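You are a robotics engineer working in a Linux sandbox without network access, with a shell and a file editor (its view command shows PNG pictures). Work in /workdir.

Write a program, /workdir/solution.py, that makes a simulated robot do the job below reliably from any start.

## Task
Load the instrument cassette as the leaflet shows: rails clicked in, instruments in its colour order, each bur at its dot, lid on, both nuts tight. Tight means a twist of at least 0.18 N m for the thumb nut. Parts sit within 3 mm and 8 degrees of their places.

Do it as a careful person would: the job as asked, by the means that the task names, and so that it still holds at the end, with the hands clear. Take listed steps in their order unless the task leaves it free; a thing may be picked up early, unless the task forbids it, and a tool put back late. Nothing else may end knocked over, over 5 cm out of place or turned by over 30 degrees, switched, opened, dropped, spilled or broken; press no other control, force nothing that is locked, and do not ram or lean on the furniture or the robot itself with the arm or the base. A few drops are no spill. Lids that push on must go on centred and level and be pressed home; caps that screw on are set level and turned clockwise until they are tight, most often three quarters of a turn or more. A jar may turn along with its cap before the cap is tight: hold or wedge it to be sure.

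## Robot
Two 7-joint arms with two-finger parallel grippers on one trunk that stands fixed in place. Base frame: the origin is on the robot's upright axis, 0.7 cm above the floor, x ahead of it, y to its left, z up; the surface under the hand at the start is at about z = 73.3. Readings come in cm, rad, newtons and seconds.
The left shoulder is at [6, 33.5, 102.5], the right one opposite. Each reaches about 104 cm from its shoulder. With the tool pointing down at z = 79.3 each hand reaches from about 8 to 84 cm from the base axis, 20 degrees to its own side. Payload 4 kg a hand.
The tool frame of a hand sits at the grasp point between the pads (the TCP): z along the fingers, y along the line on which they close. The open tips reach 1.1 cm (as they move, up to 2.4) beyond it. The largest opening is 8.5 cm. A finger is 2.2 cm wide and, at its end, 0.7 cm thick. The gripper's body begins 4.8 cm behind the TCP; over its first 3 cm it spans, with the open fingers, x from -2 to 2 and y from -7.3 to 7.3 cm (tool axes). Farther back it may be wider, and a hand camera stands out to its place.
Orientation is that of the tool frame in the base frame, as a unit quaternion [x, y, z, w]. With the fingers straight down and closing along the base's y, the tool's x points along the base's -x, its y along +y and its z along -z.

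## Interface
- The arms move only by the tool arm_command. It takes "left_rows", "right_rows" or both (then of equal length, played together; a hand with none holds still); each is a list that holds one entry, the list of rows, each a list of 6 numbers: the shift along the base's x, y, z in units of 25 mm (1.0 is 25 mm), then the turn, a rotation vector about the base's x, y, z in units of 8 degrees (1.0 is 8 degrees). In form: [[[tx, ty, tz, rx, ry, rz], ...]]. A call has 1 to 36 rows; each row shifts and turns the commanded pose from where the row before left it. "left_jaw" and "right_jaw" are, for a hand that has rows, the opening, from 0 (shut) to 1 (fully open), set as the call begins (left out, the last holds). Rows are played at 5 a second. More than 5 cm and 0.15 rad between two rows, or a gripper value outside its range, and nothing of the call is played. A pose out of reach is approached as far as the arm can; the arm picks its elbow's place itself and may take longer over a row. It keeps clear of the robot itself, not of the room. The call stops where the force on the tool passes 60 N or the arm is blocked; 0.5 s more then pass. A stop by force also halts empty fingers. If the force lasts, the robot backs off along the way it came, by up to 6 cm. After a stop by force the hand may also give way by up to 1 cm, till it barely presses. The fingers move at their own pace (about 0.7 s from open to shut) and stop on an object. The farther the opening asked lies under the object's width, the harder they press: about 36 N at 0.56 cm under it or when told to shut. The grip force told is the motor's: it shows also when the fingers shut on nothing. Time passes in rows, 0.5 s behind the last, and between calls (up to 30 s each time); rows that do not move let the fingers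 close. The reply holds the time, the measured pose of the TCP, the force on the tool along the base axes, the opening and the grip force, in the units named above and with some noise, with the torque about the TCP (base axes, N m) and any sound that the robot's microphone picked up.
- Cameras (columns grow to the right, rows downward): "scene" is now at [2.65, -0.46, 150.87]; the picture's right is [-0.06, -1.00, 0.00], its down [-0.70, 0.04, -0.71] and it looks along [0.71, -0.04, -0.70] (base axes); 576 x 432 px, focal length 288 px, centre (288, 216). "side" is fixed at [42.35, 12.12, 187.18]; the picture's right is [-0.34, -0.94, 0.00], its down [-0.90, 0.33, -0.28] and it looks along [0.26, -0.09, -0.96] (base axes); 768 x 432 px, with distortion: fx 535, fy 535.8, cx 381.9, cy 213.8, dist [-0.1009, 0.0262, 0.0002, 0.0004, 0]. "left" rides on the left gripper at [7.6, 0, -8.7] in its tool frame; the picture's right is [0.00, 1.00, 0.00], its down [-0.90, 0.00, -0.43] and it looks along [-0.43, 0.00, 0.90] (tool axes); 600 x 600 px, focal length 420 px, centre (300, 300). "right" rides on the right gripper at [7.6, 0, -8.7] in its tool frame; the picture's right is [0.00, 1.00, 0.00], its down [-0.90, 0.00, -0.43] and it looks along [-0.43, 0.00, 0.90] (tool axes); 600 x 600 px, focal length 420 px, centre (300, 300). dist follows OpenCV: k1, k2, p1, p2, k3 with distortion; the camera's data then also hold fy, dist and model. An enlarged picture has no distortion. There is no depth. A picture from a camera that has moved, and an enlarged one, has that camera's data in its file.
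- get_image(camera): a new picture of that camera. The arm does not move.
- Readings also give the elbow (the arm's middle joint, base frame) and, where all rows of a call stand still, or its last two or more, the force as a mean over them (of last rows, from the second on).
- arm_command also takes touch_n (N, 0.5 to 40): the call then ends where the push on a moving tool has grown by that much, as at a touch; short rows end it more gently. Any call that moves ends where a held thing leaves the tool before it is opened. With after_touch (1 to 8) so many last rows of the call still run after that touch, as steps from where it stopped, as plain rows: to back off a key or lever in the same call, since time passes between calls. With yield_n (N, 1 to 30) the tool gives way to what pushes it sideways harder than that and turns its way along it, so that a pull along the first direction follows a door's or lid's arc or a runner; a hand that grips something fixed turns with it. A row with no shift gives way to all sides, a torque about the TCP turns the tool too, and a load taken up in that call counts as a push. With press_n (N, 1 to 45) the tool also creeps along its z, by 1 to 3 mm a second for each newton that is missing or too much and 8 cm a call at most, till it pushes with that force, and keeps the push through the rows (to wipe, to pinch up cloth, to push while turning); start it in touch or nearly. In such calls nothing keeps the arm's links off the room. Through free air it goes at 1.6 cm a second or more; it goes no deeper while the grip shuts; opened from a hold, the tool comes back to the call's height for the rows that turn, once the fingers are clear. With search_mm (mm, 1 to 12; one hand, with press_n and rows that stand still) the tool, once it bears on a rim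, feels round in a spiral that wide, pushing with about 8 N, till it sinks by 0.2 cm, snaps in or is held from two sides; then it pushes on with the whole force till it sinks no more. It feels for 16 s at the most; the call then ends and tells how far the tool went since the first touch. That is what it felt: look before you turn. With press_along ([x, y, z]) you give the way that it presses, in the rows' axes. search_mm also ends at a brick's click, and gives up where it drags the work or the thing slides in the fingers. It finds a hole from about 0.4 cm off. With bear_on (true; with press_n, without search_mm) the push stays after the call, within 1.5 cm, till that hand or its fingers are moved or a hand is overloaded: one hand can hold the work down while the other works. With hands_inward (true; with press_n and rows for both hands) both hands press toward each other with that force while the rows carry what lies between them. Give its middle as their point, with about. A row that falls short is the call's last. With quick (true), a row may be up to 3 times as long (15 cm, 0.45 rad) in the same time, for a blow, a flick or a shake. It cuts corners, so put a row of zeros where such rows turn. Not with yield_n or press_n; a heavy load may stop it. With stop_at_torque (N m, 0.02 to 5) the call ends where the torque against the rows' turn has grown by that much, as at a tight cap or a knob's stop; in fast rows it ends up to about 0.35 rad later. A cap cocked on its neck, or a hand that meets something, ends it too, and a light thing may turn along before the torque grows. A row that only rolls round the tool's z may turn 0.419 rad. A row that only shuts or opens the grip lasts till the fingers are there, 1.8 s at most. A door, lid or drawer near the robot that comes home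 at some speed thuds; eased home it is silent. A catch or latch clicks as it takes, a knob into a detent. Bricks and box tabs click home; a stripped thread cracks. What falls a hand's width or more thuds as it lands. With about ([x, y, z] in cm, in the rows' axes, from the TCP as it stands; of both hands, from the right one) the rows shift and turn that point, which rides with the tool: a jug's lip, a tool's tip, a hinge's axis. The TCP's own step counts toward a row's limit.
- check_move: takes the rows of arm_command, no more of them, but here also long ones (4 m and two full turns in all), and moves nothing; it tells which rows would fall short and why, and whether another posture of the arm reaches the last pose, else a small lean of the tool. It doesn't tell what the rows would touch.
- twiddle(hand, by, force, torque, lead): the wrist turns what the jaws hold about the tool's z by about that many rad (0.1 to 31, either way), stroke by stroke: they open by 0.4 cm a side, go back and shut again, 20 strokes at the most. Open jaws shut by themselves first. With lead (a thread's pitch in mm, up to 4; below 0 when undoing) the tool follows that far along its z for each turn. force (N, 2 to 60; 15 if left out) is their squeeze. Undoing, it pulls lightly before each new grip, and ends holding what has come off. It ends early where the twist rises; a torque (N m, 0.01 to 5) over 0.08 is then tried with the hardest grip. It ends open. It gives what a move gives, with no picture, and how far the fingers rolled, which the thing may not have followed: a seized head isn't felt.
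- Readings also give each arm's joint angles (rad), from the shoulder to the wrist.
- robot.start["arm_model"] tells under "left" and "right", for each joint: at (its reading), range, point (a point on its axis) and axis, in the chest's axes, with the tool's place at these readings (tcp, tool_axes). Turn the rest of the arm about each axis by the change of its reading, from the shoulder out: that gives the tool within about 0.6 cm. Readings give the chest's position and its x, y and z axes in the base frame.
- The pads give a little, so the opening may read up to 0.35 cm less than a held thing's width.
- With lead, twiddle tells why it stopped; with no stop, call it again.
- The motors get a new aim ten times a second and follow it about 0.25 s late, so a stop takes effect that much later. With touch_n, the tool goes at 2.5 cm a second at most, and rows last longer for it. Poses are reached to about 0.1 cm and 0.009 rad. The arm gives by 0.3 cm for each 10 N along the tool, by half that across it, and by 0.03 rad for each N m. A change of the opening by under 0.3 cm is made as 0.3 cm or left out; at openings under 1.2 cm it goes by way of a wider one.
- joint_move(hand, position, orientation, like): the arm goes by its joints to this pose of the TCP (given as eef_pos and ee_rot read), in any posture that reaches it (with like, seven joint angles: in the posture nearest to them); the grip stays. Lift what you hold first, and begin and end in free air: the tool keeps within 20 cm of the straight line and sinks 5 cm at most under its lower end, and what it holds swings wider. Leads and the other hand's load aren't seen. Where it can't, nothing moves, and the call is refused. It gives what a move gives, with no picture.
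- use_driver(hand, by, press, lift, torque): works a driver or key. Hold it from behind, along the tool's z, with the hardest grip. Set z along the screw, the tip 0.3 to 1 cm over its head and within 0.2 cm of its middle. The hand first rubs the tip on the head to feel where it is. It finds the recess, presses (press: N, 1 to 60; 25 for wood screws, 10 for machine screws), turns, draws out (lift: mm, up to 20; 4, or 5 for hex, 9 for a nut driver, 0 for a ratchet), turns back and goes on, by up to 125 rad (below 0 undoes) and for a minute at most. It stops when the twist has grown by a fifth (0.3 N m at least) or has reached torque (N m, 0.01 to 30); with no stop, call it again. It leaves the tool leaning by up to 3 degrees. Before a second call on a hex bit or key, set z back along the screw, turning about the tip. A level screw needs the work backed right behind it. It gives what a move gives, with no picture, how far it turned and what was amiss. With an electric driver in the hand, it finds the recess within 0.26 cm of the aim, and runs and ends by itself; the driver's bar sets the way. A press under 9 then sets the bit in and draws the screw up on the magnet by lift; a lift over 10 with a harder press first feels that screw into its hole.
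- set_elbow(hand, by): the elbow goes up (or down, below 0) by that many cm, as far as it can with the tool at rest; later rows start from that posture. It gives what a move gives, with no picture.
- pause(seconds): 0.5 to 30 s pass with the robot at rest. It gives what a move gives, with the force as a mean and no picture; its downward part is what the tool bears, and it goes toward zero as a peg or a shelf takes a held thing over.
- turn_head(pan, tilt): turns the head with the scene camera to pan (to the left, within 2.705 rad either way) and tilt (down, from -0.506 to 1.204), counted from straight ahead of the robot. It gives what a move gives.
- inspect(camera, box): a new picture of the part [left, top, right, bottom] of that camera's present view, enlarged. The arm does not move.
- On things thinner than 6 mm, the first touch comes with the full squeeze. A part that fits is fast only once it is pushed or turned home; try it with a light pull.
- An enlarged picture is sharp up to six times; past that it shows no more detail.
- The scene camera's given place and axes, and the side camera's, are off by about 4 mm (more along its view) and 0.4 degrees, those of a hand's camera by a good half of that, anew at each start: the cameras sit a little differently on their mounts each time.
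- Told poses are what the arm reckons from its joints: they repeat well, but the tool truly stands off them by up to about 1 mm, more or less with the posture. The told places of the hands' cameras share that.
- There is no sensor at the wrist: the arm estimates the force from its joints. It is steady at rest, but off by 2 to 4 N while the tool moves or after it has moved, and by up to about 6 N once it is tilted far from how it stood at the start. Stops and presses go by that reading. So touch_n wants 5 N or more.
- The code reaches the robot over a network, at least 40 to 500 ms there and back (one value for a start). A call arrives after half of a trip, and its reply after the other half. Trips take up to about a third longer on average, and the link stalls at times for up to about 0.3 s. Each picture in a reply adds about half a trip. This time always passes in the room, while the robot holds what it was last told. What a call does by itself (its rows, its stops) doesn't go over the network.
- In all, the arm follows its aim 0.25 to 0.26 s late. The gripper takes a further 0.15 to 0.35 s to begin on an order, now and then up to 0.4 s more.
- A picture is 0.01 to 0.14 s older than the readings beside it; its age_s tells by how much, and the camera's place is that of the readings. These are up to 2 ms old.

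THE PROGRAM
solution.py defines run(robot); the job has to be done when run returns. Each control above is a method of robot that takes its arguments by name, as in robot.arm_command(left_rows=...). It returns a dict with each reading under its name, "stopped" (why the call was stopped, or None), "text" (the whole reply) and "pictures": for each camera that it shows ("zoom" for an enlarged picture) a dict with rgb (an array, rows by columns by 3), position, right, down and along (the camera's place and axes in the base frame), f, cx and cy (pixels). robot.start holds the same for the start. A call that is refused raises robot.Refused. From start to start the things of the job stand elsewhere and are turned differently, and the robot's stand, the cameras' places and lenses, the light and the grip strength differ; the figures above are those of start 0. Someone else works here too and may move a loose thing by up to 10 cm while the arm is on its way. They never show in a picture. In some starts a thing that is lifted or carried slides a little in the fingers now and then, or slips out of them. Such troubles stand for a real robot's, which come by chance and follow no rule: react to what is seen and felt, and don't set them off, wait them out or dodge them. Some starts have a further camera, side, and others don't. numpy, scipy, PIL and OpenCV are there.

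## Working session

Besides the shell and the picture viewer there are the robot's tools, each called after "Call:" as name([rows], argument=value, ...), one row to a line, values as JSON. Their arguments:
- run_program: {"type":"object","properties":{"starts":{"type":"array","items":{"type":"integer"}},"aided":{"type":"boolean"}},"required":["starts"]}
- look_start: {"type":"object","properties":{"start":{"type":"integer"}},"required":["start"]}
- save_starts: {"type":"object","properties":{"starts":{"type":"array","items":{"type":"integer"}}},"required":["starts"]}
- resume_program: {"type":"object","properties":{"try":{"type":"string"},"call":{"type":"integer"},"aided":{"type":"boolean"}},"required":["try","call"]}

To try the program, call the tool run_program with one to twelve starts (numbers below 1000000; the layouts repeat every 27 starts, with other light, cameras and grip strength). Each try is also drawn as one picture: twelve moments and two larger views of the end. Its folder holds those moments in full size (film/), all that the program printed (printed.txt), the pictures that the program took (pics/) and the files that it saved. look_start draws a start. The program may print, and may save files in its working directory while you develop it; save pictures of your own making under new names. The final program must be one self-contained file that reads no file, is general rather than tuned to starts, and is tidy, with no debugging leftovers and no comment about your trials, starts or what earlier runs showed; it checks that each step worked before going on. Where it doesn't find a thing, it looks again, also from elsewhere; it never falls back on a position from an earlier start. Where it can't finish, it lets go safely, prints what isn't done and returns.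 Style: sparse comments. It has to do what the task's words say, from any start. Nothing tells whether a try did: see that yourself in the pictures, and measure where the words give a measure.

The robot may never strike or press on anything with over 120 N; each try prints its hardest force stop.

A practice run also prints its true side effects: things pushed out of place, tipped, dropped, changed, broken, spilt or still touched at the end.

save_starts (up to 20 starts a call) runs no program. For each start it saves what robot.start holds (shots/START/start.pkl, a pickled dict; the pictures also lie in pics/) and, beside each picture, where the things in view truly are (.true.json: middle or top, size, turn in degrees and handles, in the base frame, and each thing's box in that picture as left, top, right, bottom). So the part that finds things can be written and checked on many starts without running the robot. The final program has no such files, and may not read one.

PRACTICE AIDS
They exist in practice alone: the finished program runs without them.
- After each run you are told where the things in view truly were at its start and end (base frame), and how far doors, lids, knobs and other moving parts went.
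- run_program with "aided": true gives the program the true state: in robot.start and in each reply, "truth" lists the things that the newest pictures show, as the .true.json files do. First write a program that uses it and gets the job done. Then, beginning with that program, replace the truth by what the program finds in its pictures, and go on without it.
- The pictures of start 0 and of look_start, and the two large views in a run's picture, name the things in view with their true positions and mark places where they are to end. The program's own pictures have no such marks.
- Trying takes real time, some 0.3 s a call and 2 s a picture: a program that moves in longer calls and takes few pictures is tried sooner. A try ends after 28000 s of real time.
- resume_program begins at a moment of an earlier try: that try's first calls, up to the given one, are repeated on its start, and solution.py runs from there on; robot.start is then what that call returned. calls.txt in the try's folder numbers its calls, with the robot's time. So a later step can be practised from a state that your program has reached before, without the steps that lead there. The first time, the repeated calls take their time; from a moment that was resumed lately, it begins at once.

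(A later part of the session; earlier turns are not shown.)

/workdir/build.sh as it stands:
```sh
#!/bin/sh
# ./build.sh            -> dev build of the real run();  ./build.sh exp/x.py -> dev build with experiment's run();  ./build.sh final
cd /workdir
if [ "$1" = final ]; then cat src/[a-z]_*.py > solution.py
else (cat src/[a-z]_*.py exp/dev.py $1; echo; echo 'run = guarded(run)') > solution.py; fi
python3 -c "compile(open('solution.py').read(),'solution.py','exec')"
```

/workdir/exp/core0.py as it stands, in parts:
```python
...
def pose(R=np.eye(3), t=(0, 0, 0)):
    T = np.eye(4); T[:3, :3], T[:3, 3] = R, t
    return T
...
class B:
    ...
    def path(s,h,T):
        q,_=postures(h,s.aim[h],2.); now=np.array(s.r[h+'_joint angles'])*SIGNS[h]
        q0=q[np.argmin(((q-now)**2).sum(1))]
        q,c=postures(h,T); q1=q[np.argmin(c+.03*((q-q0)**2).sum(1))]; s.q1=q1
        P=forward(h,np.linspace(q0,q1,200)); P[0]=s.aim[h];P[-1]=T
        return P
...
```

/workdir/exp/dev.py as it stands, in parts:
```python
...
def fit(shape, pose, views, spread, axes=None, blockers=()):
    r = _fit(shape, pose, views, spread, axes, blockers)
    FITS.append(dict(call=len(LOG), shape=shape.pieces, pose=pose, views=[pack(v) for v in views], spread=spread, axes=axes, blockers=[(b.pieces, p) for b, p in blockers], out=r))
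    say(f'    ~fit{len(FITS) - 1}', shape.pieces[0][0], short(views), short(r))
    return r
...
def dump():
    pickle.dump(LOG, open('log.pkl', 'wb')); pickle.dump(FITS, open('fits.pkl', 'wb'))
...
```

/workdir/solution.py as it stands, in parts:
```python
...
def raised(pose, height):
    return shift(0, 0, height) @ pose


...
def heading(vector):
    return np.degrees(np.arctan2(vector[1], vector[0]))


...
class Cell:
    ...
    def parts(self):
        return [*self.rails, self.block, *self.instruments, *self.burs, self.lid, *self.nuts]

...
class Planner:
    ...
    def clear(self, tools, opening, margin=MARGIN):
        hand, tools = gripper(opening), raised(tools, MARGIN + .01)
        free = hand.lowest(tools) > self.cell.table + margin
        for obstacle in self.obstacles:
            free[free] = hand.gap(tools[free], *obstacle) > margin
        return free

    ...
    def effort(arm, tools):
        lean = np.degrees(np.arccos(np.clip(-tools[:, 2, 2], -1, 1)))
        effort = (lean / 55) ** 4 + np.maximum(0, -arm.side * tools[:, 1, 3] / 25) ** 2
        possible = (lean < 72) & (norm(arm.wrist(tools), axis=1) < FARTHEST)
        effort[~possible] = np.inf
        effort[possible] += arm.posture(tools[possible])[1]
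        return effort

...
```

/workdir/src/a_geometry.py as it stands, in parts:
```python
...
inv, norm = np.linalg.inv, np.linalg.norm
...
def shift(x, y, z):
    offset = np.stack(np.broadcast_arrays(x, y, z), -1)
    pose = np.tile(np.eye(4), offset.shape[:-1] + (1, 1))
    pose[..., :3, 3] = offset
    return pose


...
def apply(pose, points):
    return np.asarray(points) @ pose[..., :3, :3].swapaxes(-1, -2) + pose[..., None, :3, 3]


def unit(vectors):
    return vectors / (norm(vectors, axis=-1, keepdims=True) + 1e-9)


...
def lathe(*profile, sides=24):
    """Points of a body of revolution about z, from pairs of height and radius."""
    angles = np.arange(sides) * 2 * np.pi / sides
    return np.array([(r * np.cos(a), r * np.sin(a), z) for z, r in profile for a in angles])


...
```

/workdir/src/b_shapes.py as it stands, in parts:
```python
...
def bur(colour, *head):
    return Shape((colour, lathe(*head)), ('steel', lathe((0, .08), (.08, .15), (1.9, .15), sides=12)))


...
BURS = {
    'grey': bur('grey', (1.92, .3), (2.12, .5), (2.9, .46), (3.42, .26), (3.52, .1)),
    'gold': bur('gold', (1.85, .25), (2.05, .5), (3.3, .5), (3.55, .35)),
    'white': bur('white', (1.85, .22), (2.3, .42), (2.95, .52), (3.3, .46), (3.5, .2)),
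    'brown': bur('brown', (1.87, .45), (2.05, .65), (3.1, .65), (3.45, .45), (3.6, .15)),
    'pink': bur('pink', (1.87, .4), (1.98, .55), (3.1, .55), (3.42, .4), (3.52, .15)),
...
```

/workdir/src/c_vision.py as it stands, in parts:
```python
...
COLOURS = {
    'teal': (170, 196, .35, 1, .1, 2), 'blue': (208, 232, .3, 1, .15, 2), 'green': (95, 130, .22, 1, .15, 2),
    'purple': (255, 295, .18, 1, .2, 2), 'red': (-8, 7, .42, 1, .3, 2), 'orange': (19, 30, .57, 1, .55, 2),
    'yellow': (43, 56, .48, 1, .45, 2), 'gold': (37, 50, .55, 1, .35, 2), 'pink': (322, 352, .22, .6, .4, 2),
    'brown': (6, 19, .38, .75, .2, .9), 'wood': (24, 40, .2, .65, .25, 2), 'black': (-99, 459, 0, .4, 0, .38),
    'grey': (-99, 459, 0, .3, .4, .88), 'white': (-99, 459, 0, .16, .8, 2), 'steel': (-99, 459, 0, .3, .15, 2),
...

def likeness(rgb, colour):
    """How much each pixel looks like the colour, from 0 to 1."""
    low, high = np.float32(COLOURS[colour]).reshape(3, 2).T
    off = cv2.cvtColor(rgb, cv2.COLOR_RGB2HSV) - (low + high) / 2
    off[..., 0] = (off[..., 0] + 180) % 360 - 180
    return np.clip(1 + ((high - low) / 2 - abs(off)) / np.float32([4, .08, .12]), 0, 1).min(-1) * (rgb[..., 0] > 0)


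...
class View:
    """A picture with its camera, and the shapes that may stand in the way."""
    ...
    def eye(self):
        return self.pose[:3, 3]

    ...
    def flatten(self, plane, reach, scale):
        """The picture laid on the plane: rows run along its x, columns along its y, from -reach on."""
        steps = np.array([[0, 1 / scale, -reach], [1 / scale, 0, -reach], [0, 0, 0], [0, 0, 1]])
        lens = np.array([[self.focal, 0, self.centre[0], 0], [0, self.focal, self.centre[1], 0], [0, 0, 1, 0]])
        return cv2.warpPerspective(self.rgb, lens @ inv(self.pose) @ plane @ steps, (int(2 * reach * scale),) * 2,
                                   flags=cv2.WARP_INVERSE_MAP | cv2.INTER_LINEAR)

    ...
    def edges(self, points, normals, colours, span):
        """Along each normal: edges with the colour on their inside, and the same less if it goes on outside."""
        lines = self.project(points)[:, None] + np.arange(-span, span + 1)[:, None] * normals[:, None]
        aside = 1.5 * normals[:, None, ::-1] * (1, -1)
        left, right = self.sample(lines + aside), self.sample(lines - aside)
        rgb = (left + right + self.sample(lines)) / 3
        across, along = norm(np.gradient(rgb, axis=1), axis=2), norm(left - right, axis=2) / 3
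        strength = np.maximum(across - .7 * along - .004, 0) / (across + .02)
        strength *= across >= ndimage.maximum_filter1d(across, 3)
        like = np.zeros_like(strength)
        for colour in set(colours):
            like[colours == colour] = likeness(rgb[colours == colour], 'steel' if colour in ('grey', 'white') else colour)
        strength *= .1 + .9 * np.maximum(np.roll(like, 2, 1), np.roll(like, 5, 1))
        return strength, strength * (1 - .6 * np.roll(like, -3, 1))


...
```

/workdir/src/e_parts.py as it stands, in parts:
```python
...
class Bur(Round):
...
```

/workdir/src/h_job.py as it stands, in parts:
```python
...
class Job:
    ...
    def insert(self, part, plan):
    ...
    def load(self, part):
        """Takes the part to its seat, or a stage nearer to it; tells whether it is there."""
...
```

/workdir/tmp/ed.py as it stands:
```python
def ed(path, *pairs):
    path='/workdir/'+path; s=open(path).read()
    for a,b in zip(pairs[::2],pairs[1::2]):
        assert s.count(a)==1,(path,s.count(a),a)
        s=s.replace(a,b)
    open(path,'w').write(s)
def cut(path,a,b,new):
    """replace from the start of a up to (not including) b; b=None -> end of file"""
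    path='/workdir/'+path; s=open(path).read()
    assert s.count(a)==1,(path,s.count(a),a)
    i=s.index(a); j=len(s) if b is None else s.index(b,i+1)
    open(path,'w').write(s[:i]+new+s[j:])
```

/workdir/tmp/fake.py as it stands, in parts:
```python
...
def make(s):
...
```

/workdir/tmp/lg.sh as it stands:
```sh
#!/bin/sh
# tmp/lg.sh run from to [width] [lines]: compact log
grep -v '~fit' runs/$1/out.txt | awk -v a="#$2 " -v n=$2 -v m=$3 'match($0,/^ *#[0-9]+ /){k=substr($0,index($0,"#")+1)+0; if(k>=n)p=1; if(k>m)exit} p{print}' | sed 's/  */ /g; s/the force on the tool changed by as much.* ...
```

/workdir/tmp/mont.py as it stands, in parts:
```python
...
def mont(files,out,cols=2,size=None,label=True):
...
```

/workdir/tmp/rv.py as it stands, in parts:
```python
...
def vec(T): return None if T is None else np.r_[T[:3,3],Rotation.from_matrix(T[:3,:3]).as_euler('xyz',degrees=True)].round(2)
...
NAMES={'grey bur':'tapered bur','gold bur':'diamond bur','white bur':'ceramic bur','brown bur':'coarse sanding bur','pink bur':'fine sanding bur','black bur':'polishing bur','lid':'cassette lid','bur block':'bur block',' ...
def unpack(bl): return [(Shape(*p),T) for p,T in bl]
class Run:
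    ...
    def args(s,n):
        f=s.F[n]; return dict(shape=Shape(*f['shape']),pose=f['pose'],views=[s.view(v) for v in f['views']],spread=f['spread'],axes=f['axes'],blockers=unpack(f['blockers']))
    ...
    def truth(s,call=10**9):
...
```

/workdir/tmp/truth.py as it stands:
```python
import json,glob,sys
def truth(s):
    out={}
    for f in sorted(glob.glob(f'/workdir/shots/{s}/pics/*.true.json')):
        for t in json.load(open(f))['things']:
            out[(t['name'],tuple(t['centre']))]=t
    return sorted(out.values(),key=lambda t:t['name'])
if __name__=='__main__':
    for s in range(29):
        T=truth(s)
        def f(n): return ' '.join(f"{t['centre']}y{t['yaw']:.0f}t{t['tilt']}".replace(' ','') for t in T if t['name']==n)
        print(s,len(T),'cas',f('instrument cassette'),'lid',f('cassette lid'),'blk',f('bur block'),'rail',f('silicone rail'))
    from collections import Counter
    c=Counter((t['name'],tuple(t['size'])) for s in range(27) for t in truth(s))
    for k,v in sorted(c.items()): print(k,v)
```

View /workdir/tmp/o.png

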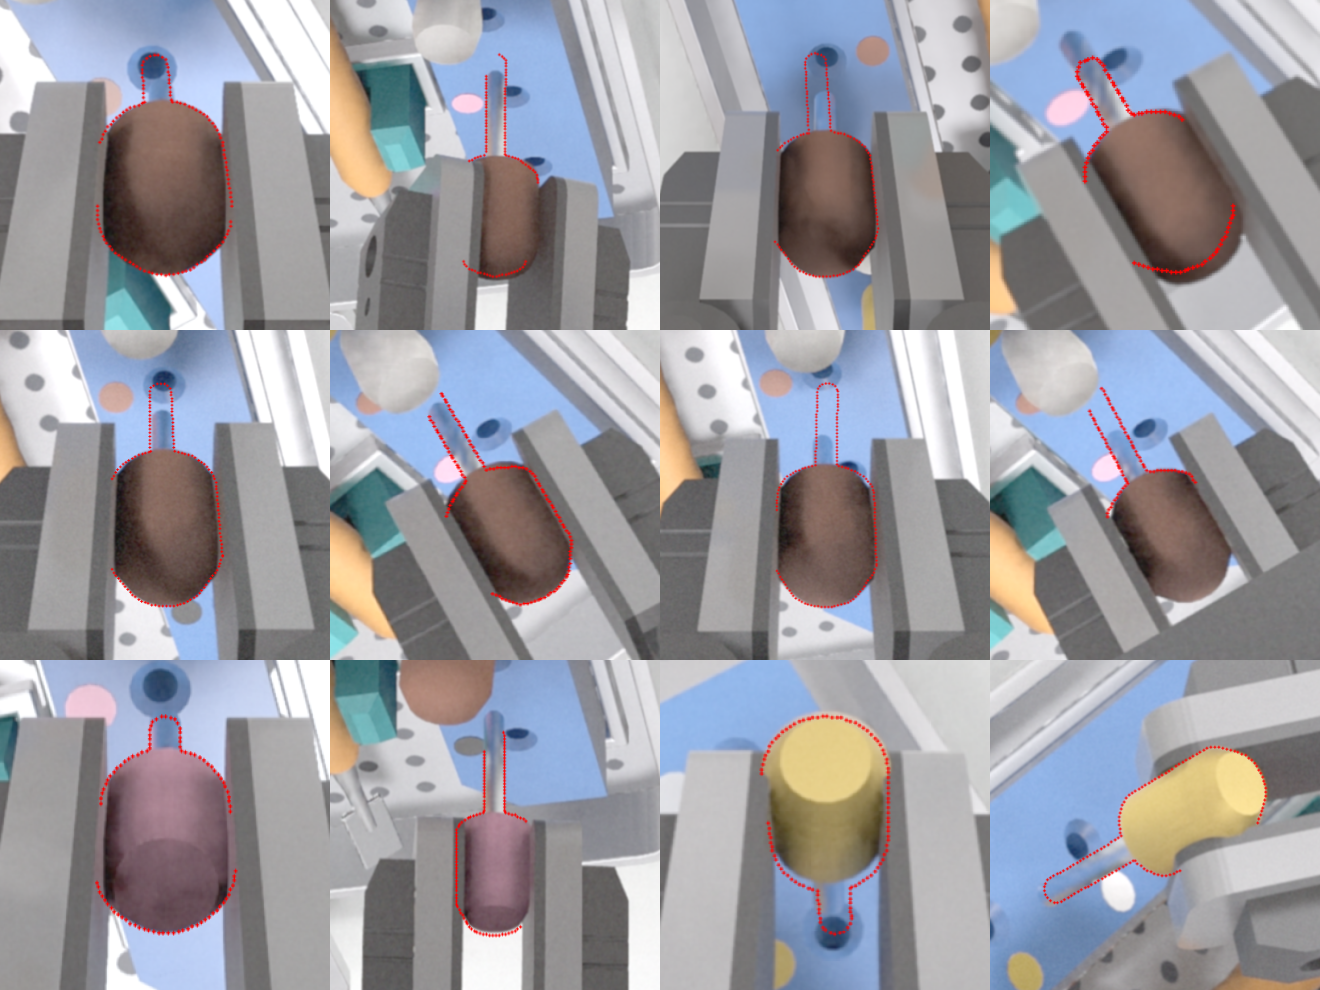

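```bash
cd /workdir && nproc && cat > tmp/h3.py <<'E'
import os; os.environ['OMP_NUM_THREADS']='1'; os.environ['OPENBLAS_NUM_THREADS']='1'
exec(open('tmp/rv.py').read())
cv2.setNumThreads(1)
CASES=[]
for s in (1,3,6,9,13,16,17,19,20):
    R=Run(f'015_start{s}')
    ks=[i for i,f in enumerate(R.F) if 'shape' in f and f['shape'][0][0] in BURS and tuple(f['spread'])[:2]==(.2,.1)]
    for k in ks:
        a=R.args(k); col=R.F[k]['shape'][0][0]; c=R.F[k]['call']
        t=R.truth(c)[NAMES[col+' bur']][0]
        CASES.append((s,c,col,a,t))
pickle.dump([(s,c,col,dict(a,shape=a['shape'].pieces,blockers=[(b.pieces,p) for b,p in a['blockers']],views=[dict(pose=v.pose,focal=v.focal,centre=v.centre,rgb=np.float16(v.rgb),blockers=[(b.pieces,p) for b,p in v.blockers]) for v in a['views']]),t) for s,c,col,a,t in CASES],open('tmp/held.pkl','wb'))
E
python3 tmp/h3.py; cat > tmp/h4.py <<'E'
import os; os.environ['OMP_NUM_THREADS']='1'; os.environ['OPENBLAS_NUM_THREADS']='1'
exec(open('tmp/rv.py').read())
cv2.setNumThreads(1)
CASES=pickle.load(open('tmp/held.pkl','rb'))
for s,c,col,a,t in CASES:
    a['shape']=BURS[col]; a['blockers']=unpack(a['blockers']); vs=[]
    for d in a['views']:
        v=View.__new__(View); v.__dict__.update(d); v.rgb=np.float32(v.rgb); v.blockers=unpack(v.blockers); vs.append(v)
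    a['views']=vs
    g=inv(a['axes'])@a['pose']; y=apply(g,a['shape'].centres[:1])[0,1]; a['pose']=a['axes']@shift(0,-y,0)@g
def score(name,f):
    E=[];bad=[]
    for s,c,col,a,t in CASES:
        P,sh=f(a); e=apply(P,[a['shape'].middle])[0]-t['centre']; tilt=np.degrees(np.arccos(min(1,P[2,2])))-t['tilt']
        E.append((norm(e[:2]),abs(e[2]),abs(tilt),sh))
        if norm(e[:2])>.22 or abs(e[2])>.3 or abs(tilt)>4.5: bad.append(f'{s}#{c}{col[:3]}({norm(e[:2]):.2f},{e[2]:.2f},{tilt:.0f}/{t["tilt"]},s{sh:.2f})')
    E=np.array(E); print(name,E.mean(0),'minshare',E[:,3].min().round(2),len(bad),' '.join(bad),flush=True)
def two(a,n=(.2,.1,.2,1.5,4,1.5),w=(.5,.15,.5,3,15,3),gain=0):
    fs=[fit(**dict(a,spread=n))]
    if fs[0][1]<.85: fs+=[(lambda r:(r[0],r[1]-gain))(fit(**dict(a,spread=w))) for _ in range(2)]
    return max(fs,key=lambda r:r[1])
v=sys.argv[1]
if 'a' in v: COLOURS['steel']=COLOURS['any']
if 'd' in v:
    for k in ('brown','pink','gold'): c=list(COLOURS[k]); c[4]=0.02; c[3]=1; COLOURS[k]=tuple(c)
if 'n' in v: score(v,lambda a:two(a,(.15,.04,.15,1,3,1),(.5,.04,.5,1,12,1),.08))
else: score(v,two)
E
for v in 0 a ad adn; do python3 tmp/h4.py $v & done; wait
```

```text
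2
adn [0.12 0.11 1.52 0.87] minshare 0.66 10 3#340gre(0.28,-0.19,0/0,s0.92) 3#367gol(0.25,-0.35,1/0,s0.90) 3#503bla(0.23,-0.25,-1/1,s0.89) 6#409bro(0.28,-0.13,1/2,s0.72) 6#434bro(0.14,-0.02,5/1,s0.85) 6#483bro(0.50,-0.04,3/0,s0.76) 6#555pin(0.59,-0.08,-16/17,s0.81) 9#367whi(0.24,0.08,4/7,s0.75) 16#442bro(0.10,-0.13,6/1,s0.79) 16#452bro(0.06,-0.28,-11/12,s0.68)
ad [0.11 0.1  1.45 0.88] minshare 0.69 12 1#416bro(0.20,-0.17,5/2,s0.73) 3#340gre(0.31,-0.17,0/0,s0.91) 3#367gol(0.24,-0.35,1/0,s0.89) 3#503bla(0.23,-0.24,-1/1,s0.90) 6#409bro(0.35,-0.03,6/2,s0.72) 6#434bro(0.13,0.01,5/1,s0.88) 6#454bro(0.09,0.10,-5/5,s0.80) 6#483bro(0.23,-0.07,3/0,s0.88) 6#545pin(0.22,-0.13,1/1,s0.81) 6#555pin(0.24,-0.14,0/17,s0.92) 16#442bro(0.11,-0.15,6/1,s0.82) 16#452bro(0.08,-0.38,-8/12,s0.73)
a [0.13 0.13 1.95 0.84] minshare 0.57 13 1#416bro(0.20,-0.29,8/2,s0.71) 3#340gre(0.29,-0.18,0/0,s0.91) 3#367gol(0.28,-0.31,0/0,s0.85) 3#503bla(0.23,-0.24,-1/1,s0.92) 6#409bro(0.29,-0.14,1/2,s0.72) 6#454bro(0.09,0.09,-5/5,s0.75) 6#483bro(0.29,-0.12,13/0,s0.73) 6#545pin(0.70,-1.00,1/1,s0.72) 6#555pin(0.66,-0.36,-13/17,s0.82) 6#599pin(0.34,-0.03,10/0,s0.70) 6#646pin(0.38,-0.24,6/0,s0.78) 16#442bro(0.11,-0.10,5/1,s0.69) 16#452bro(0.09,-0.38,-5/12,s0.69)
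0 [0.13 0.13 2.07 0.76] minshare 0.5 14 1#416bro(0.19,-0.29,7/2,s0.60) 3#340gre(0.32,-0.15,0/0,s0.78) 3#367gol(0.24,-0.35,2/0,s0.80) 3#503bla(0.24,-0.24,-0/1,s0.83) 6#409bro(0.33,-0.04,4/2,s0.61) 6#434bro(0.13,0.04,5/1,s0.72) 6#454bro(0.09,0.10,-5/5,s0.72) 6#483bro(0.12,-0.10,9/0,s0.76) 6#555pin(0.63,-0.18,-12/17,s0.82) 6#599pin(0.57,-0.79,5/0,s0.78) 6#646pin(0.28,-0.06,6/0,s0.78) 9#394bro(0.18,-0.06,15/0,s0.50) 16#442bro(0.12,-0.11,5/1,s0.58) 16#452bro(0.10,-0.44,-1/12,s0.51)
```

```bash
cd /workdir && cat tmp/fake.py tmp/f2.py tmp/ed.py
```

```text
# smoke test of planning with truth poses
import os,sys,pickle,time;os.chdir('/workdir/tmp');sys.path.insert(0,'.')
from truth import truth
exec(open('../solution.py').read())
def make(s):
    class R: start=pickle.load(open(f'../shots/{s}/start.pkl','rb'))
    c=Cell(R);T={}
    for t in truth(s): T.setdefault(t['name'],[]).append(t)
    def P(t,dy=90): return shift(*t['centre'][:2],t['foot_top_z'][0])@turn('z',t['yaw']+dy)
    c.cassette.pose=P(T['instrument cassette'][0]);z=c.table=c.cassette.pose[2,3]
    c.lid.pose=P(T['cassette lid'][0]);c.lid.pose[2,3]=z+.8;c.boards[0].pose=c.lid.pose@shift(-5.3,0,-.8)
    c.boards[1].pose=P(T['blunt probe'][0])@shift(3,-3.5,0);c.boards[1].pose[2,3]=z
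    c.leaflet.pose=shift(*c.cassette.pose[:3,3]+(23,3,0))@turn('y',30)
    for p,x in zip(c.instruments,(0,-4,8,-8,4)): p.pose=c.boards[1].pose@shift(x-3,3.5,2)@turn('z',90)
    for p,x in zip(c.nuts,(-11.2,-16.2)): p.pose=c.lid.pose@shift(x,-9.9,0)
    for p,t in zip(c.rails,T['silicone rail']): p.pose=shift(*t['centre'])@turn('z',t['yaw']+90)@turn('x',90*(t['tilt']>40))@shift(0,0,-.9)
    t=T['bur block'][0];c.block.pose=shift(*t['centre'])@turn('z',t['yaw']+180)@shift(0,0,-.75)
    for p,n in zip(c.burs,('tapered','diamond','ceramic','coarse sanding','fine sanding','polishing')):
        t=T[n+' bur'][0];p.pose=shift(*t['centre'])@turn('z',np.random.uniform(0,360))@turn('y',t['tilt'])@shift(0,0,-1.75)
    for p in c.instruments: p.seat=shift(-1.69+NOTCH_PITCH*(2-['orange','purple','green','yellow','red'].index(p.colour)),0,FLOOR+1.15)@turn('z',90)
    for p,x in zip(c.burs,BLOCK_HOLES): p.seat=c.block.seat@shift(x,0,.3)
    return c
if __name__=='__main__':
  for s in range(27):
    c=make(s);out=[];t0=time.time()
    for p in c.parts:
        pl=Planner(c,p);d=pl.direct(p.pose)
        if d: out.append(f'{d.arm.name[0]}{d.cost:.1f}')
        else:
            d=pl.staged(p.pose);out.append(f'S{d.cost:.0f}' if d else 'XX')
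        p.pose=c.cassette.pose@p.seat
    print(s,*[f'{o:5}' for o in out],round(time.time()-t0))
__name__='x'
exec(open('/workdir/tmp/fake.py').read())
np.random.seed(1)
for s in range(27):
    c=make(s);out=[];t0=time.time()
    for p in c.parts:
        o=''
        if p in c.burs: p.pose=raised(p.pose,max(0,-p.shape.gap(p.pose[None],PLAIN_BOARD,c.boards[1].pose)[0]))
        for _ in range(6 if p in c.rails+c.burs else 0):
            pl=Planner(c,p);d=pl.best()
            if d is None:
                try: a,u,v=pl.stroke(); p.pose=shift(*(v-u)[:3,3]/2)@p.pose; o+='r'
                except Setback: o+='X'; break
            elif d.final: o+='.';break
            else: p.pose=raised(d.goal,-.05); o+='s' if d.grasp['width']<.4 else 'e' if d.grasp['width']>3 else 'p'
        if o: out.append(o)
        p.pose=c.cassette.pose@p.seat
    print(s,*[f'{o:6}' for o in out],round(time.time()-t0))
def ed(path, *pairs):
    path='/workdir/'+path; s=open(path).read()
    for a,b in zip(pairs[::2],pairs[1::2]):
        assert s.count(a)==1,(path,s.count(a),a)
        s=s.replace(a,b)
    open(path,'w').write(s)
def cut(path,a,b,new):
    """replace from the start of a up to (not including) b; b=None -> end of file"""
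    path='/workdir/'+path; s=open(path).read()
    assert s.count(a)==1,(path,s.count(a),a)
    i=s.index(a); j=len(s) if b is None else s.index(b,i+1)
    open(path,'w').write(s[:i]+new+s[j:])
```

```bash
cd /workdir && cp solution.py tmp/sol_keep.py && ./build.sh final && cat > tmp/f3.py <<'E'
__name__='x'
exec(open('/workdir/tmp/fake.py').read())
print(' '.join(f"{s}:({c.cassette.pose[0,3]:.0f},{c.cassette.pose[1,3]:.0f},{heading(c.cassette.pose[:3,0]):.0f})" for s,c in ((s,make(s)) for s in range(27))))
for s in (6,19):
  c=make(s)
  for p in c.parts[:12]: p.pose=c.cassette.pose@p.seat
  p=c.burs[4]; pl=Planner(c,p); G=p.grasps
  lean=np.degrees(np.arccos(-G['pose'][:,2,2])).round(); goal=raised(c.cassette.pose@p.seat,.4)
  for L in (54,46):
    for up in (1,-1):
        g=G[(lean==L)&(G['cost']<.9)&(G['width']>1)&(np.sign(G['pose'][:,2,0])==up)]; T=goal@g['pose']; az=np.degrees(np.arctan2(-T[:,1,2],-T[:,0,2]))%360; o=np.argsort(az)[3:-3]; T=T[o]
        fr=pl.clear(T,1.5)
        if L==54 and up==1: print(s,'az     ',' '.join(f'{a:4.0f}' for a in az[o]))
        for a in c.arms: print(L,f'{up:2}',a.name[0],'  ',' '.join(f"{min(e,9):3.1f}{' ' if f else 'x'}" for e,f in zip(pl.effort(a,T),fr)))
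E
python3 tmp/f3.py
```

```text
0:(67,2,-9) 1:(61,10,12) 2:(54,3,2) 3:(57,-3,-11) 4:(60,-3,2) 5:(63,-0,-20) 6:(57,16,28) 7:(64,7,-12) 8:(53,-9,-15) 9:(54,-5,-2) 10:(68,6,-6) 11:(59,6,19) 12:(57,-4,11) 13:(59,3,-23) 14:(64,-9,-2) 15:(64,4,-8) 16:(57,7,-2) 17:(58,7,6) 18:(54,14,11) 19:(64,-7,-1) 20:(57,6,0) 21:(59,-3,-3) 22:(56,8,-7) 23:(60,-1,0) 24:(63,11,-3) 25:(65,1,10) 26:(58,-3,-3)
6 az        58   73   88  103  118  133  148  163  178  193  208  223  238  253  268  283  298  313
54  1 l    2.4x 1.0x 1.1x 1.2x 1.3x 1.1x 1.0x 1.0x 1.0x 1.1x 1.2x 1.2x 1.1x 1.0x 1.7  9.0  9.0  9.0 
54  1 r    9.0x 9.0x 9.0x 9.0x 9.0x 9.0x 2.3x 1.6x 1.7x 1.5x 1.4x 1.3x 1.4x 1.5x 1.5  1.4  9.0  9.0 
54 -1 l    2.4x 1.0x 1.1x 1.2x 1.3x 1.6x 1.4x 1.4x 1.4x 1.6x 1.4x 1.2x 1.1x 1.0x 1.7  9.0  9.0  9.0 
54 -1 r    9.0x 9.0x 9.0x 9.0x 9.0x 9.0x 2.3x 1.6x 1.7x 1.5x 1.5x 1.8x 1.5x 1.5x 1.5  1.4  9.0  9.0 
46  1 l    0.6x 0.6x 0.6x 0.7x 0.9x 0.7x 0.5x 0.5x 0.5x 0.7x 0.9x 0.7x 0.6x 0.6x 0.6  9.0  9.0  9.0 
46  1 r    9.0x 9.0x 9.0x 9.0x 9.0x 9.0x 1.6x 1.1x 1.1x 1.3x 1.0x 0.9x 1.0x 1.1x 1.0  0.9  9.0  9.0 
46 -1 l    0.6x 0.6x 0.6x 0.7x 0.8x 1.0x 1.0x 1.0x 1.0x 1.0x 0.9x 0.7x 0.6x 0.6x 0.6  9.0  9.0  9.0 
46 -1 r    9.0x 9.0x 9.0x 9.0x 9.0x 9.0x 1.6x 1.1x 1.1x 1.3x 1.0x 1.0x 1.0x 1.1x 1.0  0.9  9.0  9.0 
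19 az        59   74   89  104  119  134  149  164  179  194  209  224  239  254  269  284  299  314
54  1 l    9.0x 9.0x 1.2x 1.4x 1.3x 1.1x 1.1x 1.2x 1.4x 1.4x 1.3x 9.0x 9.0  9.0  9.0  9.0  9.0  9.0x
54  1 r    9.0x 9.0x 9.0x 9.0x 1.1x 1.1x 1.2x 1.2x 1.0x 0.9x 0.9x 1.0x 1.2  1.2  1.1  1.1  9.0  9.0x
54 -1 l    9.0x 9.0x 1.2x 1.4x 1.3x 1.2x 1.3x 1.3x 1.4x 1.4x 1.3x 9.0x 9.0  9.0  9.0  9.0  9.0  9.0x
54 -1 r    9.0x 9.0x 9.0x 9.0x 1.1x 1.1x 1.2x 1.3x 1.4x 1.4x 1.4x 1.5x 1.3  1.2  1.1  1.1  9.0  9.0x
46  1 l    9.0x 9.0x 0.7x 0.8x 1.0x 0.7x 0.6x 0.9x 0.9x 0.9x 0.8x 9.0x 9.0  9.0  9.0  9.0  9.0  9.0x
46  1 r    9.0x 9.0x 9.0x 9.0x 0.6x 0.6x 0.7x 0.8x 0.6x 0.5x 0.5x 0.7x 0.8  0.7  0.6  0.6  9.0  9.0x
46 -1 l    9.0x 9.0x 0.7x 0.8x 1.0x 0.7x 0.8x 0.9x 0.9x 0.9x 0.8x 9.0x 9.0  9.0  9.0  9.0  9.0  9.0x
46 -1 r    9.0x 9.0x 9.0x 9.0x 0.6x 0.6x 0.7x 0.8x 0.8x 0.7x 0.7x 0.8x 0.8  0.7  0.6  0.6  9.0  9.0x
```

```bash
cd /workdir && cat > tmp/h5.py <<'E'
exec(open('tmp/rv.py').read())
ims=[]
for s in (1,3,6,9,13,16,17,19,20):
    R=Run(f'015_start{s}')
    ks=[i for i,f in enumerate(R.F) if 'shape' in f and tuple(f['spread'])==(.2,.2,.15,.3,.3,.5)]
    sh=np.array([R.F[k]['out'][1] for k in ks]); print(s,len(ks),np.sort(sh)[:10])
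    for k in np.array(ks)[sh<.56][:3]:
        print('   ',k,R.F[k]['call'],R.calls[R.F[k]['views'][0]['id']][2]['camera'],vec(inv(R.F[k]['pose'])@R.F[k]['out'][0]))
        ims+=R.ims(k,400,.6)
mont(ims[:8],'tmp/o.png',4)
E
python3 tmp/h5.py
```

```text
1 46 [0.   0.   0.   0.   0.   0.   0.   0.   0.82 0.87]
    425 289 right [-0.  0.  0.  0.  0. -0.]
    427 293 right [-0.  0.  0.  0.  0. -0.]
    432 303 right [-0.  0.  0.  0.  0.  0.]
3 42 [0.   0.74 0.75 0.75 0.78 0.81 0.81 0.82 0.88 0.91]
    481 338 right [ 0.  0.  0.  0.  0. -0.]
6 66 [0.   0.   0.   0.   0.   0.   0.   0.53 0.61 0.71]
    430 334 right [-0.  0.  0.  0.  0. -0.]
    432 338 right [-0. -0.  0.  0.  0.  0.]
    437 348 right [0. 0. 0. 0. 0. 0.]
9 45 [0.81 0.86 0.86 0.9  0.91 0.91 0.91 0.93 0.93 0.93]
13 35 [0.91 0.91 0.92 0.93 0.93 0.96 0.96 0.96 0.97 0.97]
16 47 [0.84 0.91 0.92 0.93 0.94 0.94 0.94 0.94 0.94 0.94]
17 28 [0.92 0.93 0.93 0.93 0.95 0.95 0.95 0.96 0.96 0.96]
19 42 [0.9  0.9  0.91 0.92 0.92 0.93 0.93 0.94 0.94 0.94]
20 42 [0.9  0.9  0.9  0.9  0.9  0.91 0.92 0.92 0.93 0.93]
```

View /workdir/tmp/o.png

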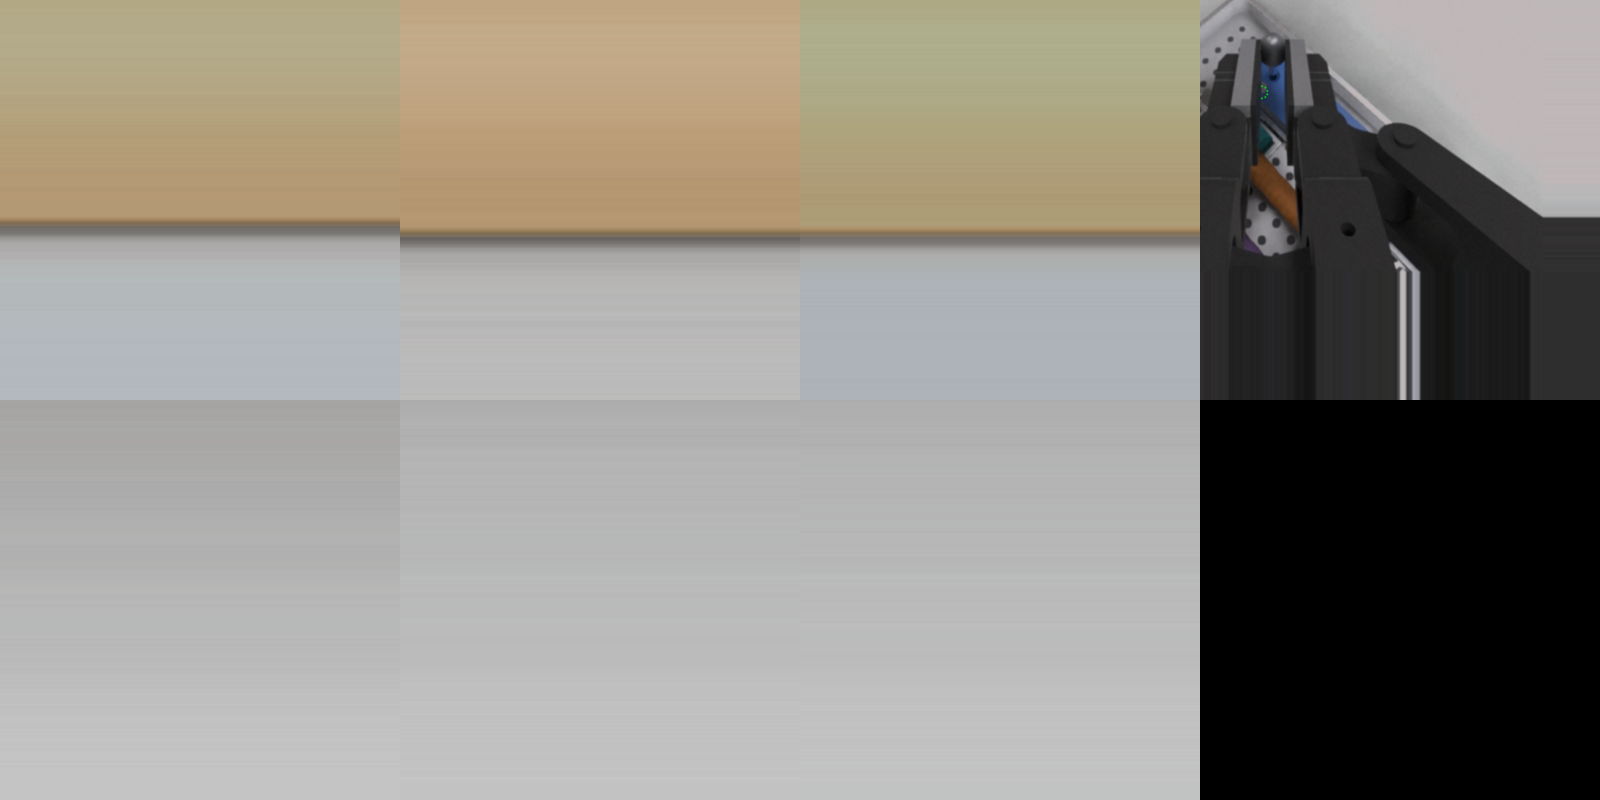

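```bash
cd /workdir && python3 - <<'E'
import sys; sys.path.insert(0,'tmp')
from ed import *
ed('src/b_shapes.py',"('steel', lathe((0, .08)","('any', lathe((0, .08)")
ed('src/c_vision.py','def likeness(rgb, colour):','def likeness(rgb, colour, shaded=False):',
"    off = cv2.cvtColor(rgb","    low[2] *= not shaded\n    off = cv2.cvtColor(rgb",
"""            like[colours == colour] = likeness(rgb[colours == colour], 'steel' if colour in ('grey', 'white') else colour)
""","""            own = colours == colour
            like[own] = likeness(rgb[own], 'steel' if colour in ('grey', 'white') else colour, shaded=True)
""")
s=open('tmp/h4.py').read(); s=s[:s.index("v=sys.argv[1]")]+'''
v=sys.argv[1]
def three(a,S,gain):
    best=(None,0)
    for i,n in enumerate(S):
        P,sh=fit(**dict(a,spread=n))
        if sh-gain*i>best[1]: best=P,sh-gain*i
        if best[1]>.88: break
    return best
if 's' in v:
    for k in ('brown','pink'): c=list(COLOURS[k]); c[3]=1; COLOURS[k]=tuple(c)
if 'g' in v:
    src=open('src/c_vision.py').read(); src=src[src.index('    def edges'):src.index('def fit(')]
    src=src.replace("norm(np.gradient(rgb, axis=1), axis=2), norm(left - right, axis=2) / 3","1.7*norm(np.gradient(np.sqrt(rgb), axis=1), axis=2), 1.7*norm(np.sqrt(left) - np.sqrt(right), axis=2) / 3")
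    exec('class X:\\n'+src); View.edges=X.edges
if 't' in v: score(v,lambda a:three(a,[(.12,.05,.12,.5,1,.5),(.2,.05,.2,1,4,1),(.5,.08,.5,2,12,2)],.025))
else: score(v,two)
'''
open('tmp/h4.py','w').write(s)
E
for v in 0 t; do python3 tmp/h4.py $v & done; wait; for v in ts tg; do python3 tmp/h4.py $v & done; wait
```

```text
0 [0.11 0.11 1.53 0.88] minshare 0.69 13 1#382whi(0.05,-0.32,3/1,s0.93) 1#416bro(0.20,-0.19,5/2,s0.72) 3#340gre(0.31,-0.17,0/0,s0.91) 3#367gol(0.24,-0.35,1/0,s0.89) 3#503bla(0.23,-0.24,-1/1,s0.90) 6#409bro(0.35,-0.03,6/2,s0.72) 6#434bro(0.13,0.01,5/1,s0.88) 6#454bro(0.09,0.10,-5/5,s0.80) 6#483bro(0.23,-0.07,3/0,s0.88) 6#545pin(0.22,-0.13,1/1,s0.81) 6#555pin(0.24,-0.14,0/17,s0.92) 16#442bro(0.11,-0.14,6/1,s0.74) 16#452bro(0.08,-0.38,-8/12,s0.73)
t [0.12 0.13 1.4  0.88] minshare 0.68 10 1#416bro(0.19,-0.19,5/2,s0.70) 3#340gre(0.28,-0.19,0/0,s0.90) 3#367gol(0.25,-0.35,1/0,s0.89) 3#503bla(0.22,-0.25,-1/1,s0.91) 6#409bro(0.28,-0.14,1/2,s0.70) 6#454bro(0.08,0.10,-5/5,s0.79) 6#483bro(0.22,-0.08,1/0,s0.86) 6#545pin(0.58,-1.44,12/1,s0.88) 6#555pin(0.24,-0.06,-1/17,s0.85) 16#452bro(0.06,-0.28,-12/12,s0.68)
tg [0.13 0.14 1.42 0.88] minshare 0.69 11 3#340gre(0.29,-0.19,0/0,s0.92) 3#367gol(0.24,-0.35,1/0,s0.90) 3#503bla(0.23,-0.25,-1/1,s0.90) 6#338gol(0.22,-0.16,1/0,s0.86) 6#409bro(0.28,-0.13,-0/2,s0.73) 6#434bro(0.14,-0.01,5/1,s0.84) 6#483bro(0.55,-0.05,2/0,s0.80) 6#545pin(0.55,-1.31,10/1,s0.85) 6#555pin(0.27,-0.35,2/17,s0.82) 9#394bro(0.19,0.03,11/0,s0.69) 16#452bro(0.09,-0.39,-9/12,s0.71)
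ts [0.12 0.13 1.4  0.88] minshare 0.68 10 1#416bro(0.19,-0.19,5/2,s0.70) 3#340gre(0.28,-0.19,0/0,s0.90) 3#367gol(0.25,-0.35,1/0,s0.89) 3#503bla(0.22,-0.25,-1/1,s0.91) 6#409bro(0.28,-0.14,1/2,s0.70) 6#454bro(0.08,0.10,-5/5,s0.79) 6#483bro(0.22,-0.08,1/0,s0.86) 6#545pin(0.58,-1.44,12/1,s0.88) 6#555pin(0.24,-0.06,-1/17,s0.85) 16#452bro(0.06,-0.28,-12/12,s0.68)
```

```bash
cd /workdir && cat > tmp/h6.py <<'E'
exec(open('tmp/rv.py').read())
A={c:[] for c in BURS}; S=150
for s in (1,3,6,9,13,16,17,19,20):
    R=Run(f'015_start{s}'); best={}
    for k,f in enumerate(R.F):
        if 'shape' in f and f['shape'][0][0] in BURS and len(f['views'])==2 and tuple(f['spread'])==Bur.spread and f['out'][1]>max(.88,best.get(f['call'],(0,0))[0]): best[f['call']]=(f['out'][1],k)
    for _,k in best.values():
        f=R.F[k]; P=f['out'][0]
        for v in map(R.view,f['views']):
            o=apply(P,[(0,0,1.75)])[0]; y=P[:3,2]; n=unit(v.eye-o)
            if abs(n@y)>.3: continue
            x=unit(np.cross(y,n)); pl=np.eye(4); pl[:3,:3]=np.c_[x,y,np.cross(x,y)]; pl[:3,3]=o
            A[f['shape'][0][0]].append(v.flatten(pl,2.1,S)[int(1.2*S):int(3*S)])
ims=[]
for c,l in A.items():
    im=np.uint8(np.clip(np.mean(l,0)*200,0,255))[:,:,::-1].copy(); print(c,len(l))
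    for _,p in BURS[c].pieces:
        h=cv2.convexHull(np.int32(np.c_[(p[:,2]+.35)*S,(p[:,0]+.9)*S].round()))
        cv2.polylines(im,[h],True,(0,0,255),1)
    ims.append(im)
mont(ims,'tmp/o.png',2)
E
python3 tmp/h6.py
```

```text
grey 40
gold 33
white 30
brown 29
pink 36
black 18
```

View /workdir/tmp/o.png

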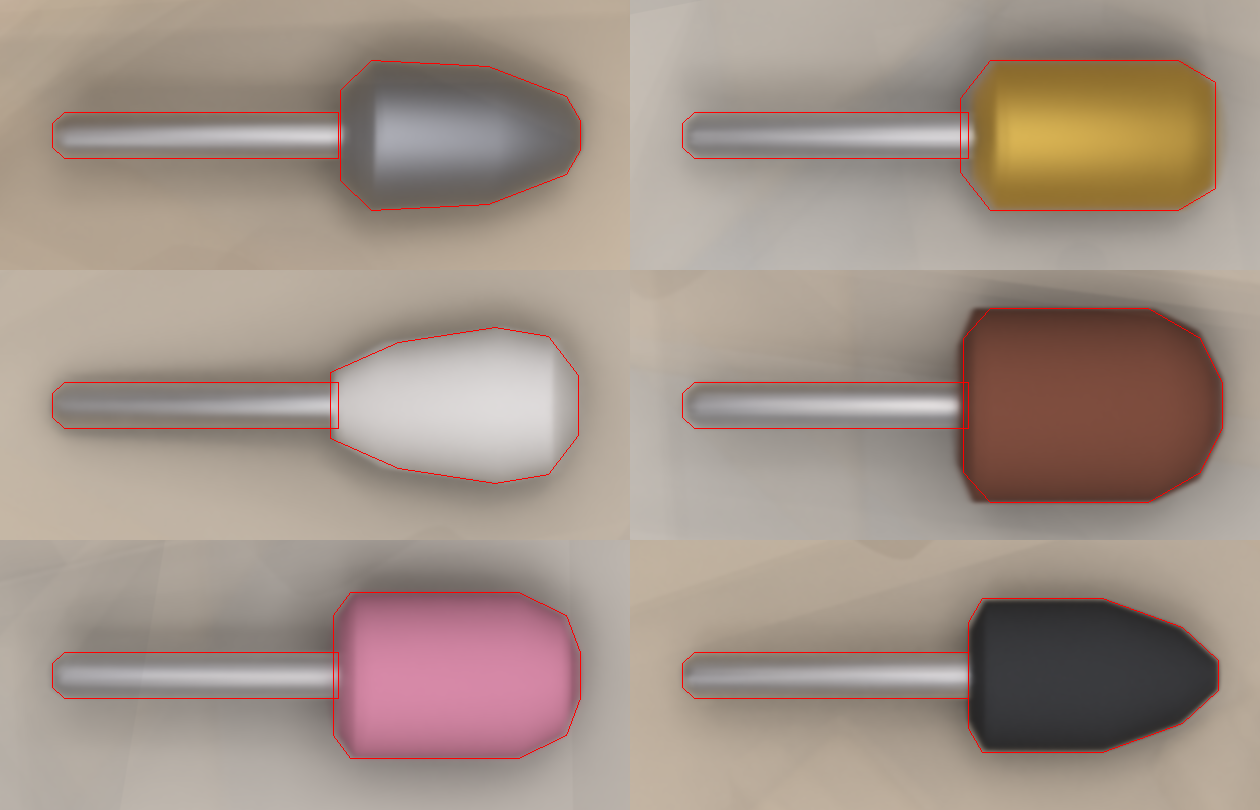

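```bash
cd /workdir && grep -h 'jaw=0.00' runs/015_start*/out.txt | grep -o ' w 0\.[1-5][0-9]*' | sort | uniq -c | tr '\n' ' '; python3 - <<'E'
import sys; sys.path.insert(0,'tmp')
from ed import *
cut('src/b_shapes.py',"    'grey': bur(",None,"""    'grey': bur('grey', (1.93, .28), (2.13, .5), (2.95, .45), (3.45, .22), (3.51, .1)),
    'gold': bur('gold', (1.92, .25), (2.07, .5), (3.38, .5), (3.56, .33)),
    'white': bur('white', (1.86, .22), (2.22, .41), (2.95, .52), (3.31, .45), (3.48, .2)),
    'brown': bur('brown', (1.84, .45), (1.93, .65), (3.13, .65), (3.43, .48), (3.58, .18)),
    'pink': bur('pink', (1.87, .38), (1.97, .55), (3.12, .55), (3.41, .39), (3.47, .2)),
    'black': bur('black', (1.89, .35), (1.99, .5), (2.78, .5), (3.33, .3), (3.54, .1)),
}
""")
ed('src/b_shapes.py',"lathe((0, .08), (.08, .15), (1.9, .15), sides=12)","lathe((0, .08), (.06, .135), (1.9, .135), sides=12)")
E
for v in 0 t; do python3 tmp/h4.py $v & done; wait; f() { tmp/lg.sh 015_start$1 $2 $3 175 400 | grep -v 'offset\|grid\|post_watcher\|measure_grip' | sed 's/F \[[^]]* \([-0-9.]*\) *\]/F\1/' | grep "$4" ; echo; }; f 16 294 303 .; f 16 448 454 .
```

```text
      3  w 0.28       3  w 0.29 0 [0.12 0.13 0.85 0.91] minshare 0.74 12 3#340gre(0.35,-0.11,0/0,s0.88) 3#367gol(0.26,-0.34,0/0,s0.90) 3#476pin(0.06,-0.31,-0/3,s0.93) 3#503bla(0.23,-0.23,-0/1,s0.91) 6#338gol(0.27,-0.34,1/0,s0.88) 6#409bro(0.30,-0.08,0/2,s0.91) 6#434bro(0.23,-0.08,1/1,s0.96) 6#483bro(0.25,-0.08,3/0,s0.88) 6#545pin(0.25,-0.23,1/1,s0.92) 6#555pin(0.26,-0.41,3/17,s0.76) 6#646pin(0.22,-0.33,2/0,s0.96) 16#452bro(0.30,-0.42,-6/12,s0.88)
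t [0.13 0.13 1.01 0.9 ] minshare 0.78 11 3#340gre(0.30,-0.17,0/0,s0.89) 3#367gol(0.27,-0.33,0/0,s0.91) 3#476pin(0.08,-0.33,-1/3,s0.88) 3#503bla(0.23,-0.22,-1/1,s0.90) 6#338gol(0.23,-0.22,0/0,s0.82) 6#409bro(0.29,-0.08,-0/2,s0.92) 6#434bro(0.23,-0.08,0/1,s0.92) 6#483bro(0.28,-0.08,1/0,s0.87) 6#545pin(0.44,-0.94,7/1,s0.82) 6#555pin(0.58,-0.15,-17/17,s0.82) 16#452bro(0.28,-0.42,-7/12,s0.84)
 #295 444s r rows=10 jaw=1.00 [ 73.73 -20.05 87.26] F1.1 w 8.53 0.1
 #297 446s r rows=5 [ 65.74 -19.19 87.28] F0.6 w 8.53 0.1
 < examine True 8.5s
 > best
 > stroke
 < stroke [right,<78.95 -17.52 78.18 |180.0 -15.0 83.4>,<80.94 -17.75 78.18 |180.0 -15.0 83.4>] 1.0s
 > roll right
 #299 452s r rows=13 jaw=0.00 [ 78.98 -17.51 79.25] F0.7 w 0.0 31.6
 #300 454s r rows=8 [ 79.12 -17.55 78.3 ] F6.2 w 0.0 30.9
 #301 456s r rows=12 [ 80.07 -17.65 78.31] F5.4 w 0.0 31.3 right hand out of reach, approached as far as the arm can: row 8 (row 8: joint 4 at its end (1 is at the s
 !! Setback the right arm does not reach there
 #302 458s r rows=3 jaw=0.05 [ 80.05 -17.69 78.36] F0.8 w 0.4 0.0
 #303 460s r rows=7 [ 78.8 -17.84 85. ] F0.5 w 0.4 0.0

 #448 697s r rows=5 [63.36 6.12 82.14] F0.1 w 1.3 38.7 rel 0.03 -0.05 2.23 |0.0 0.2 165.0
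 #453 700s r rows=5 [62.97 6. 82.01] F1.2 w 1.3 38.6 rel -0.11 0.30 1.83 |1.5 6.9 164.2
 !! Setback the right arm was held up
 > set_aside right
 > put_down right
 #454 703s r rows=14 [44.23 -2.36 80.84] F0.9 w 1.3 39.2
```

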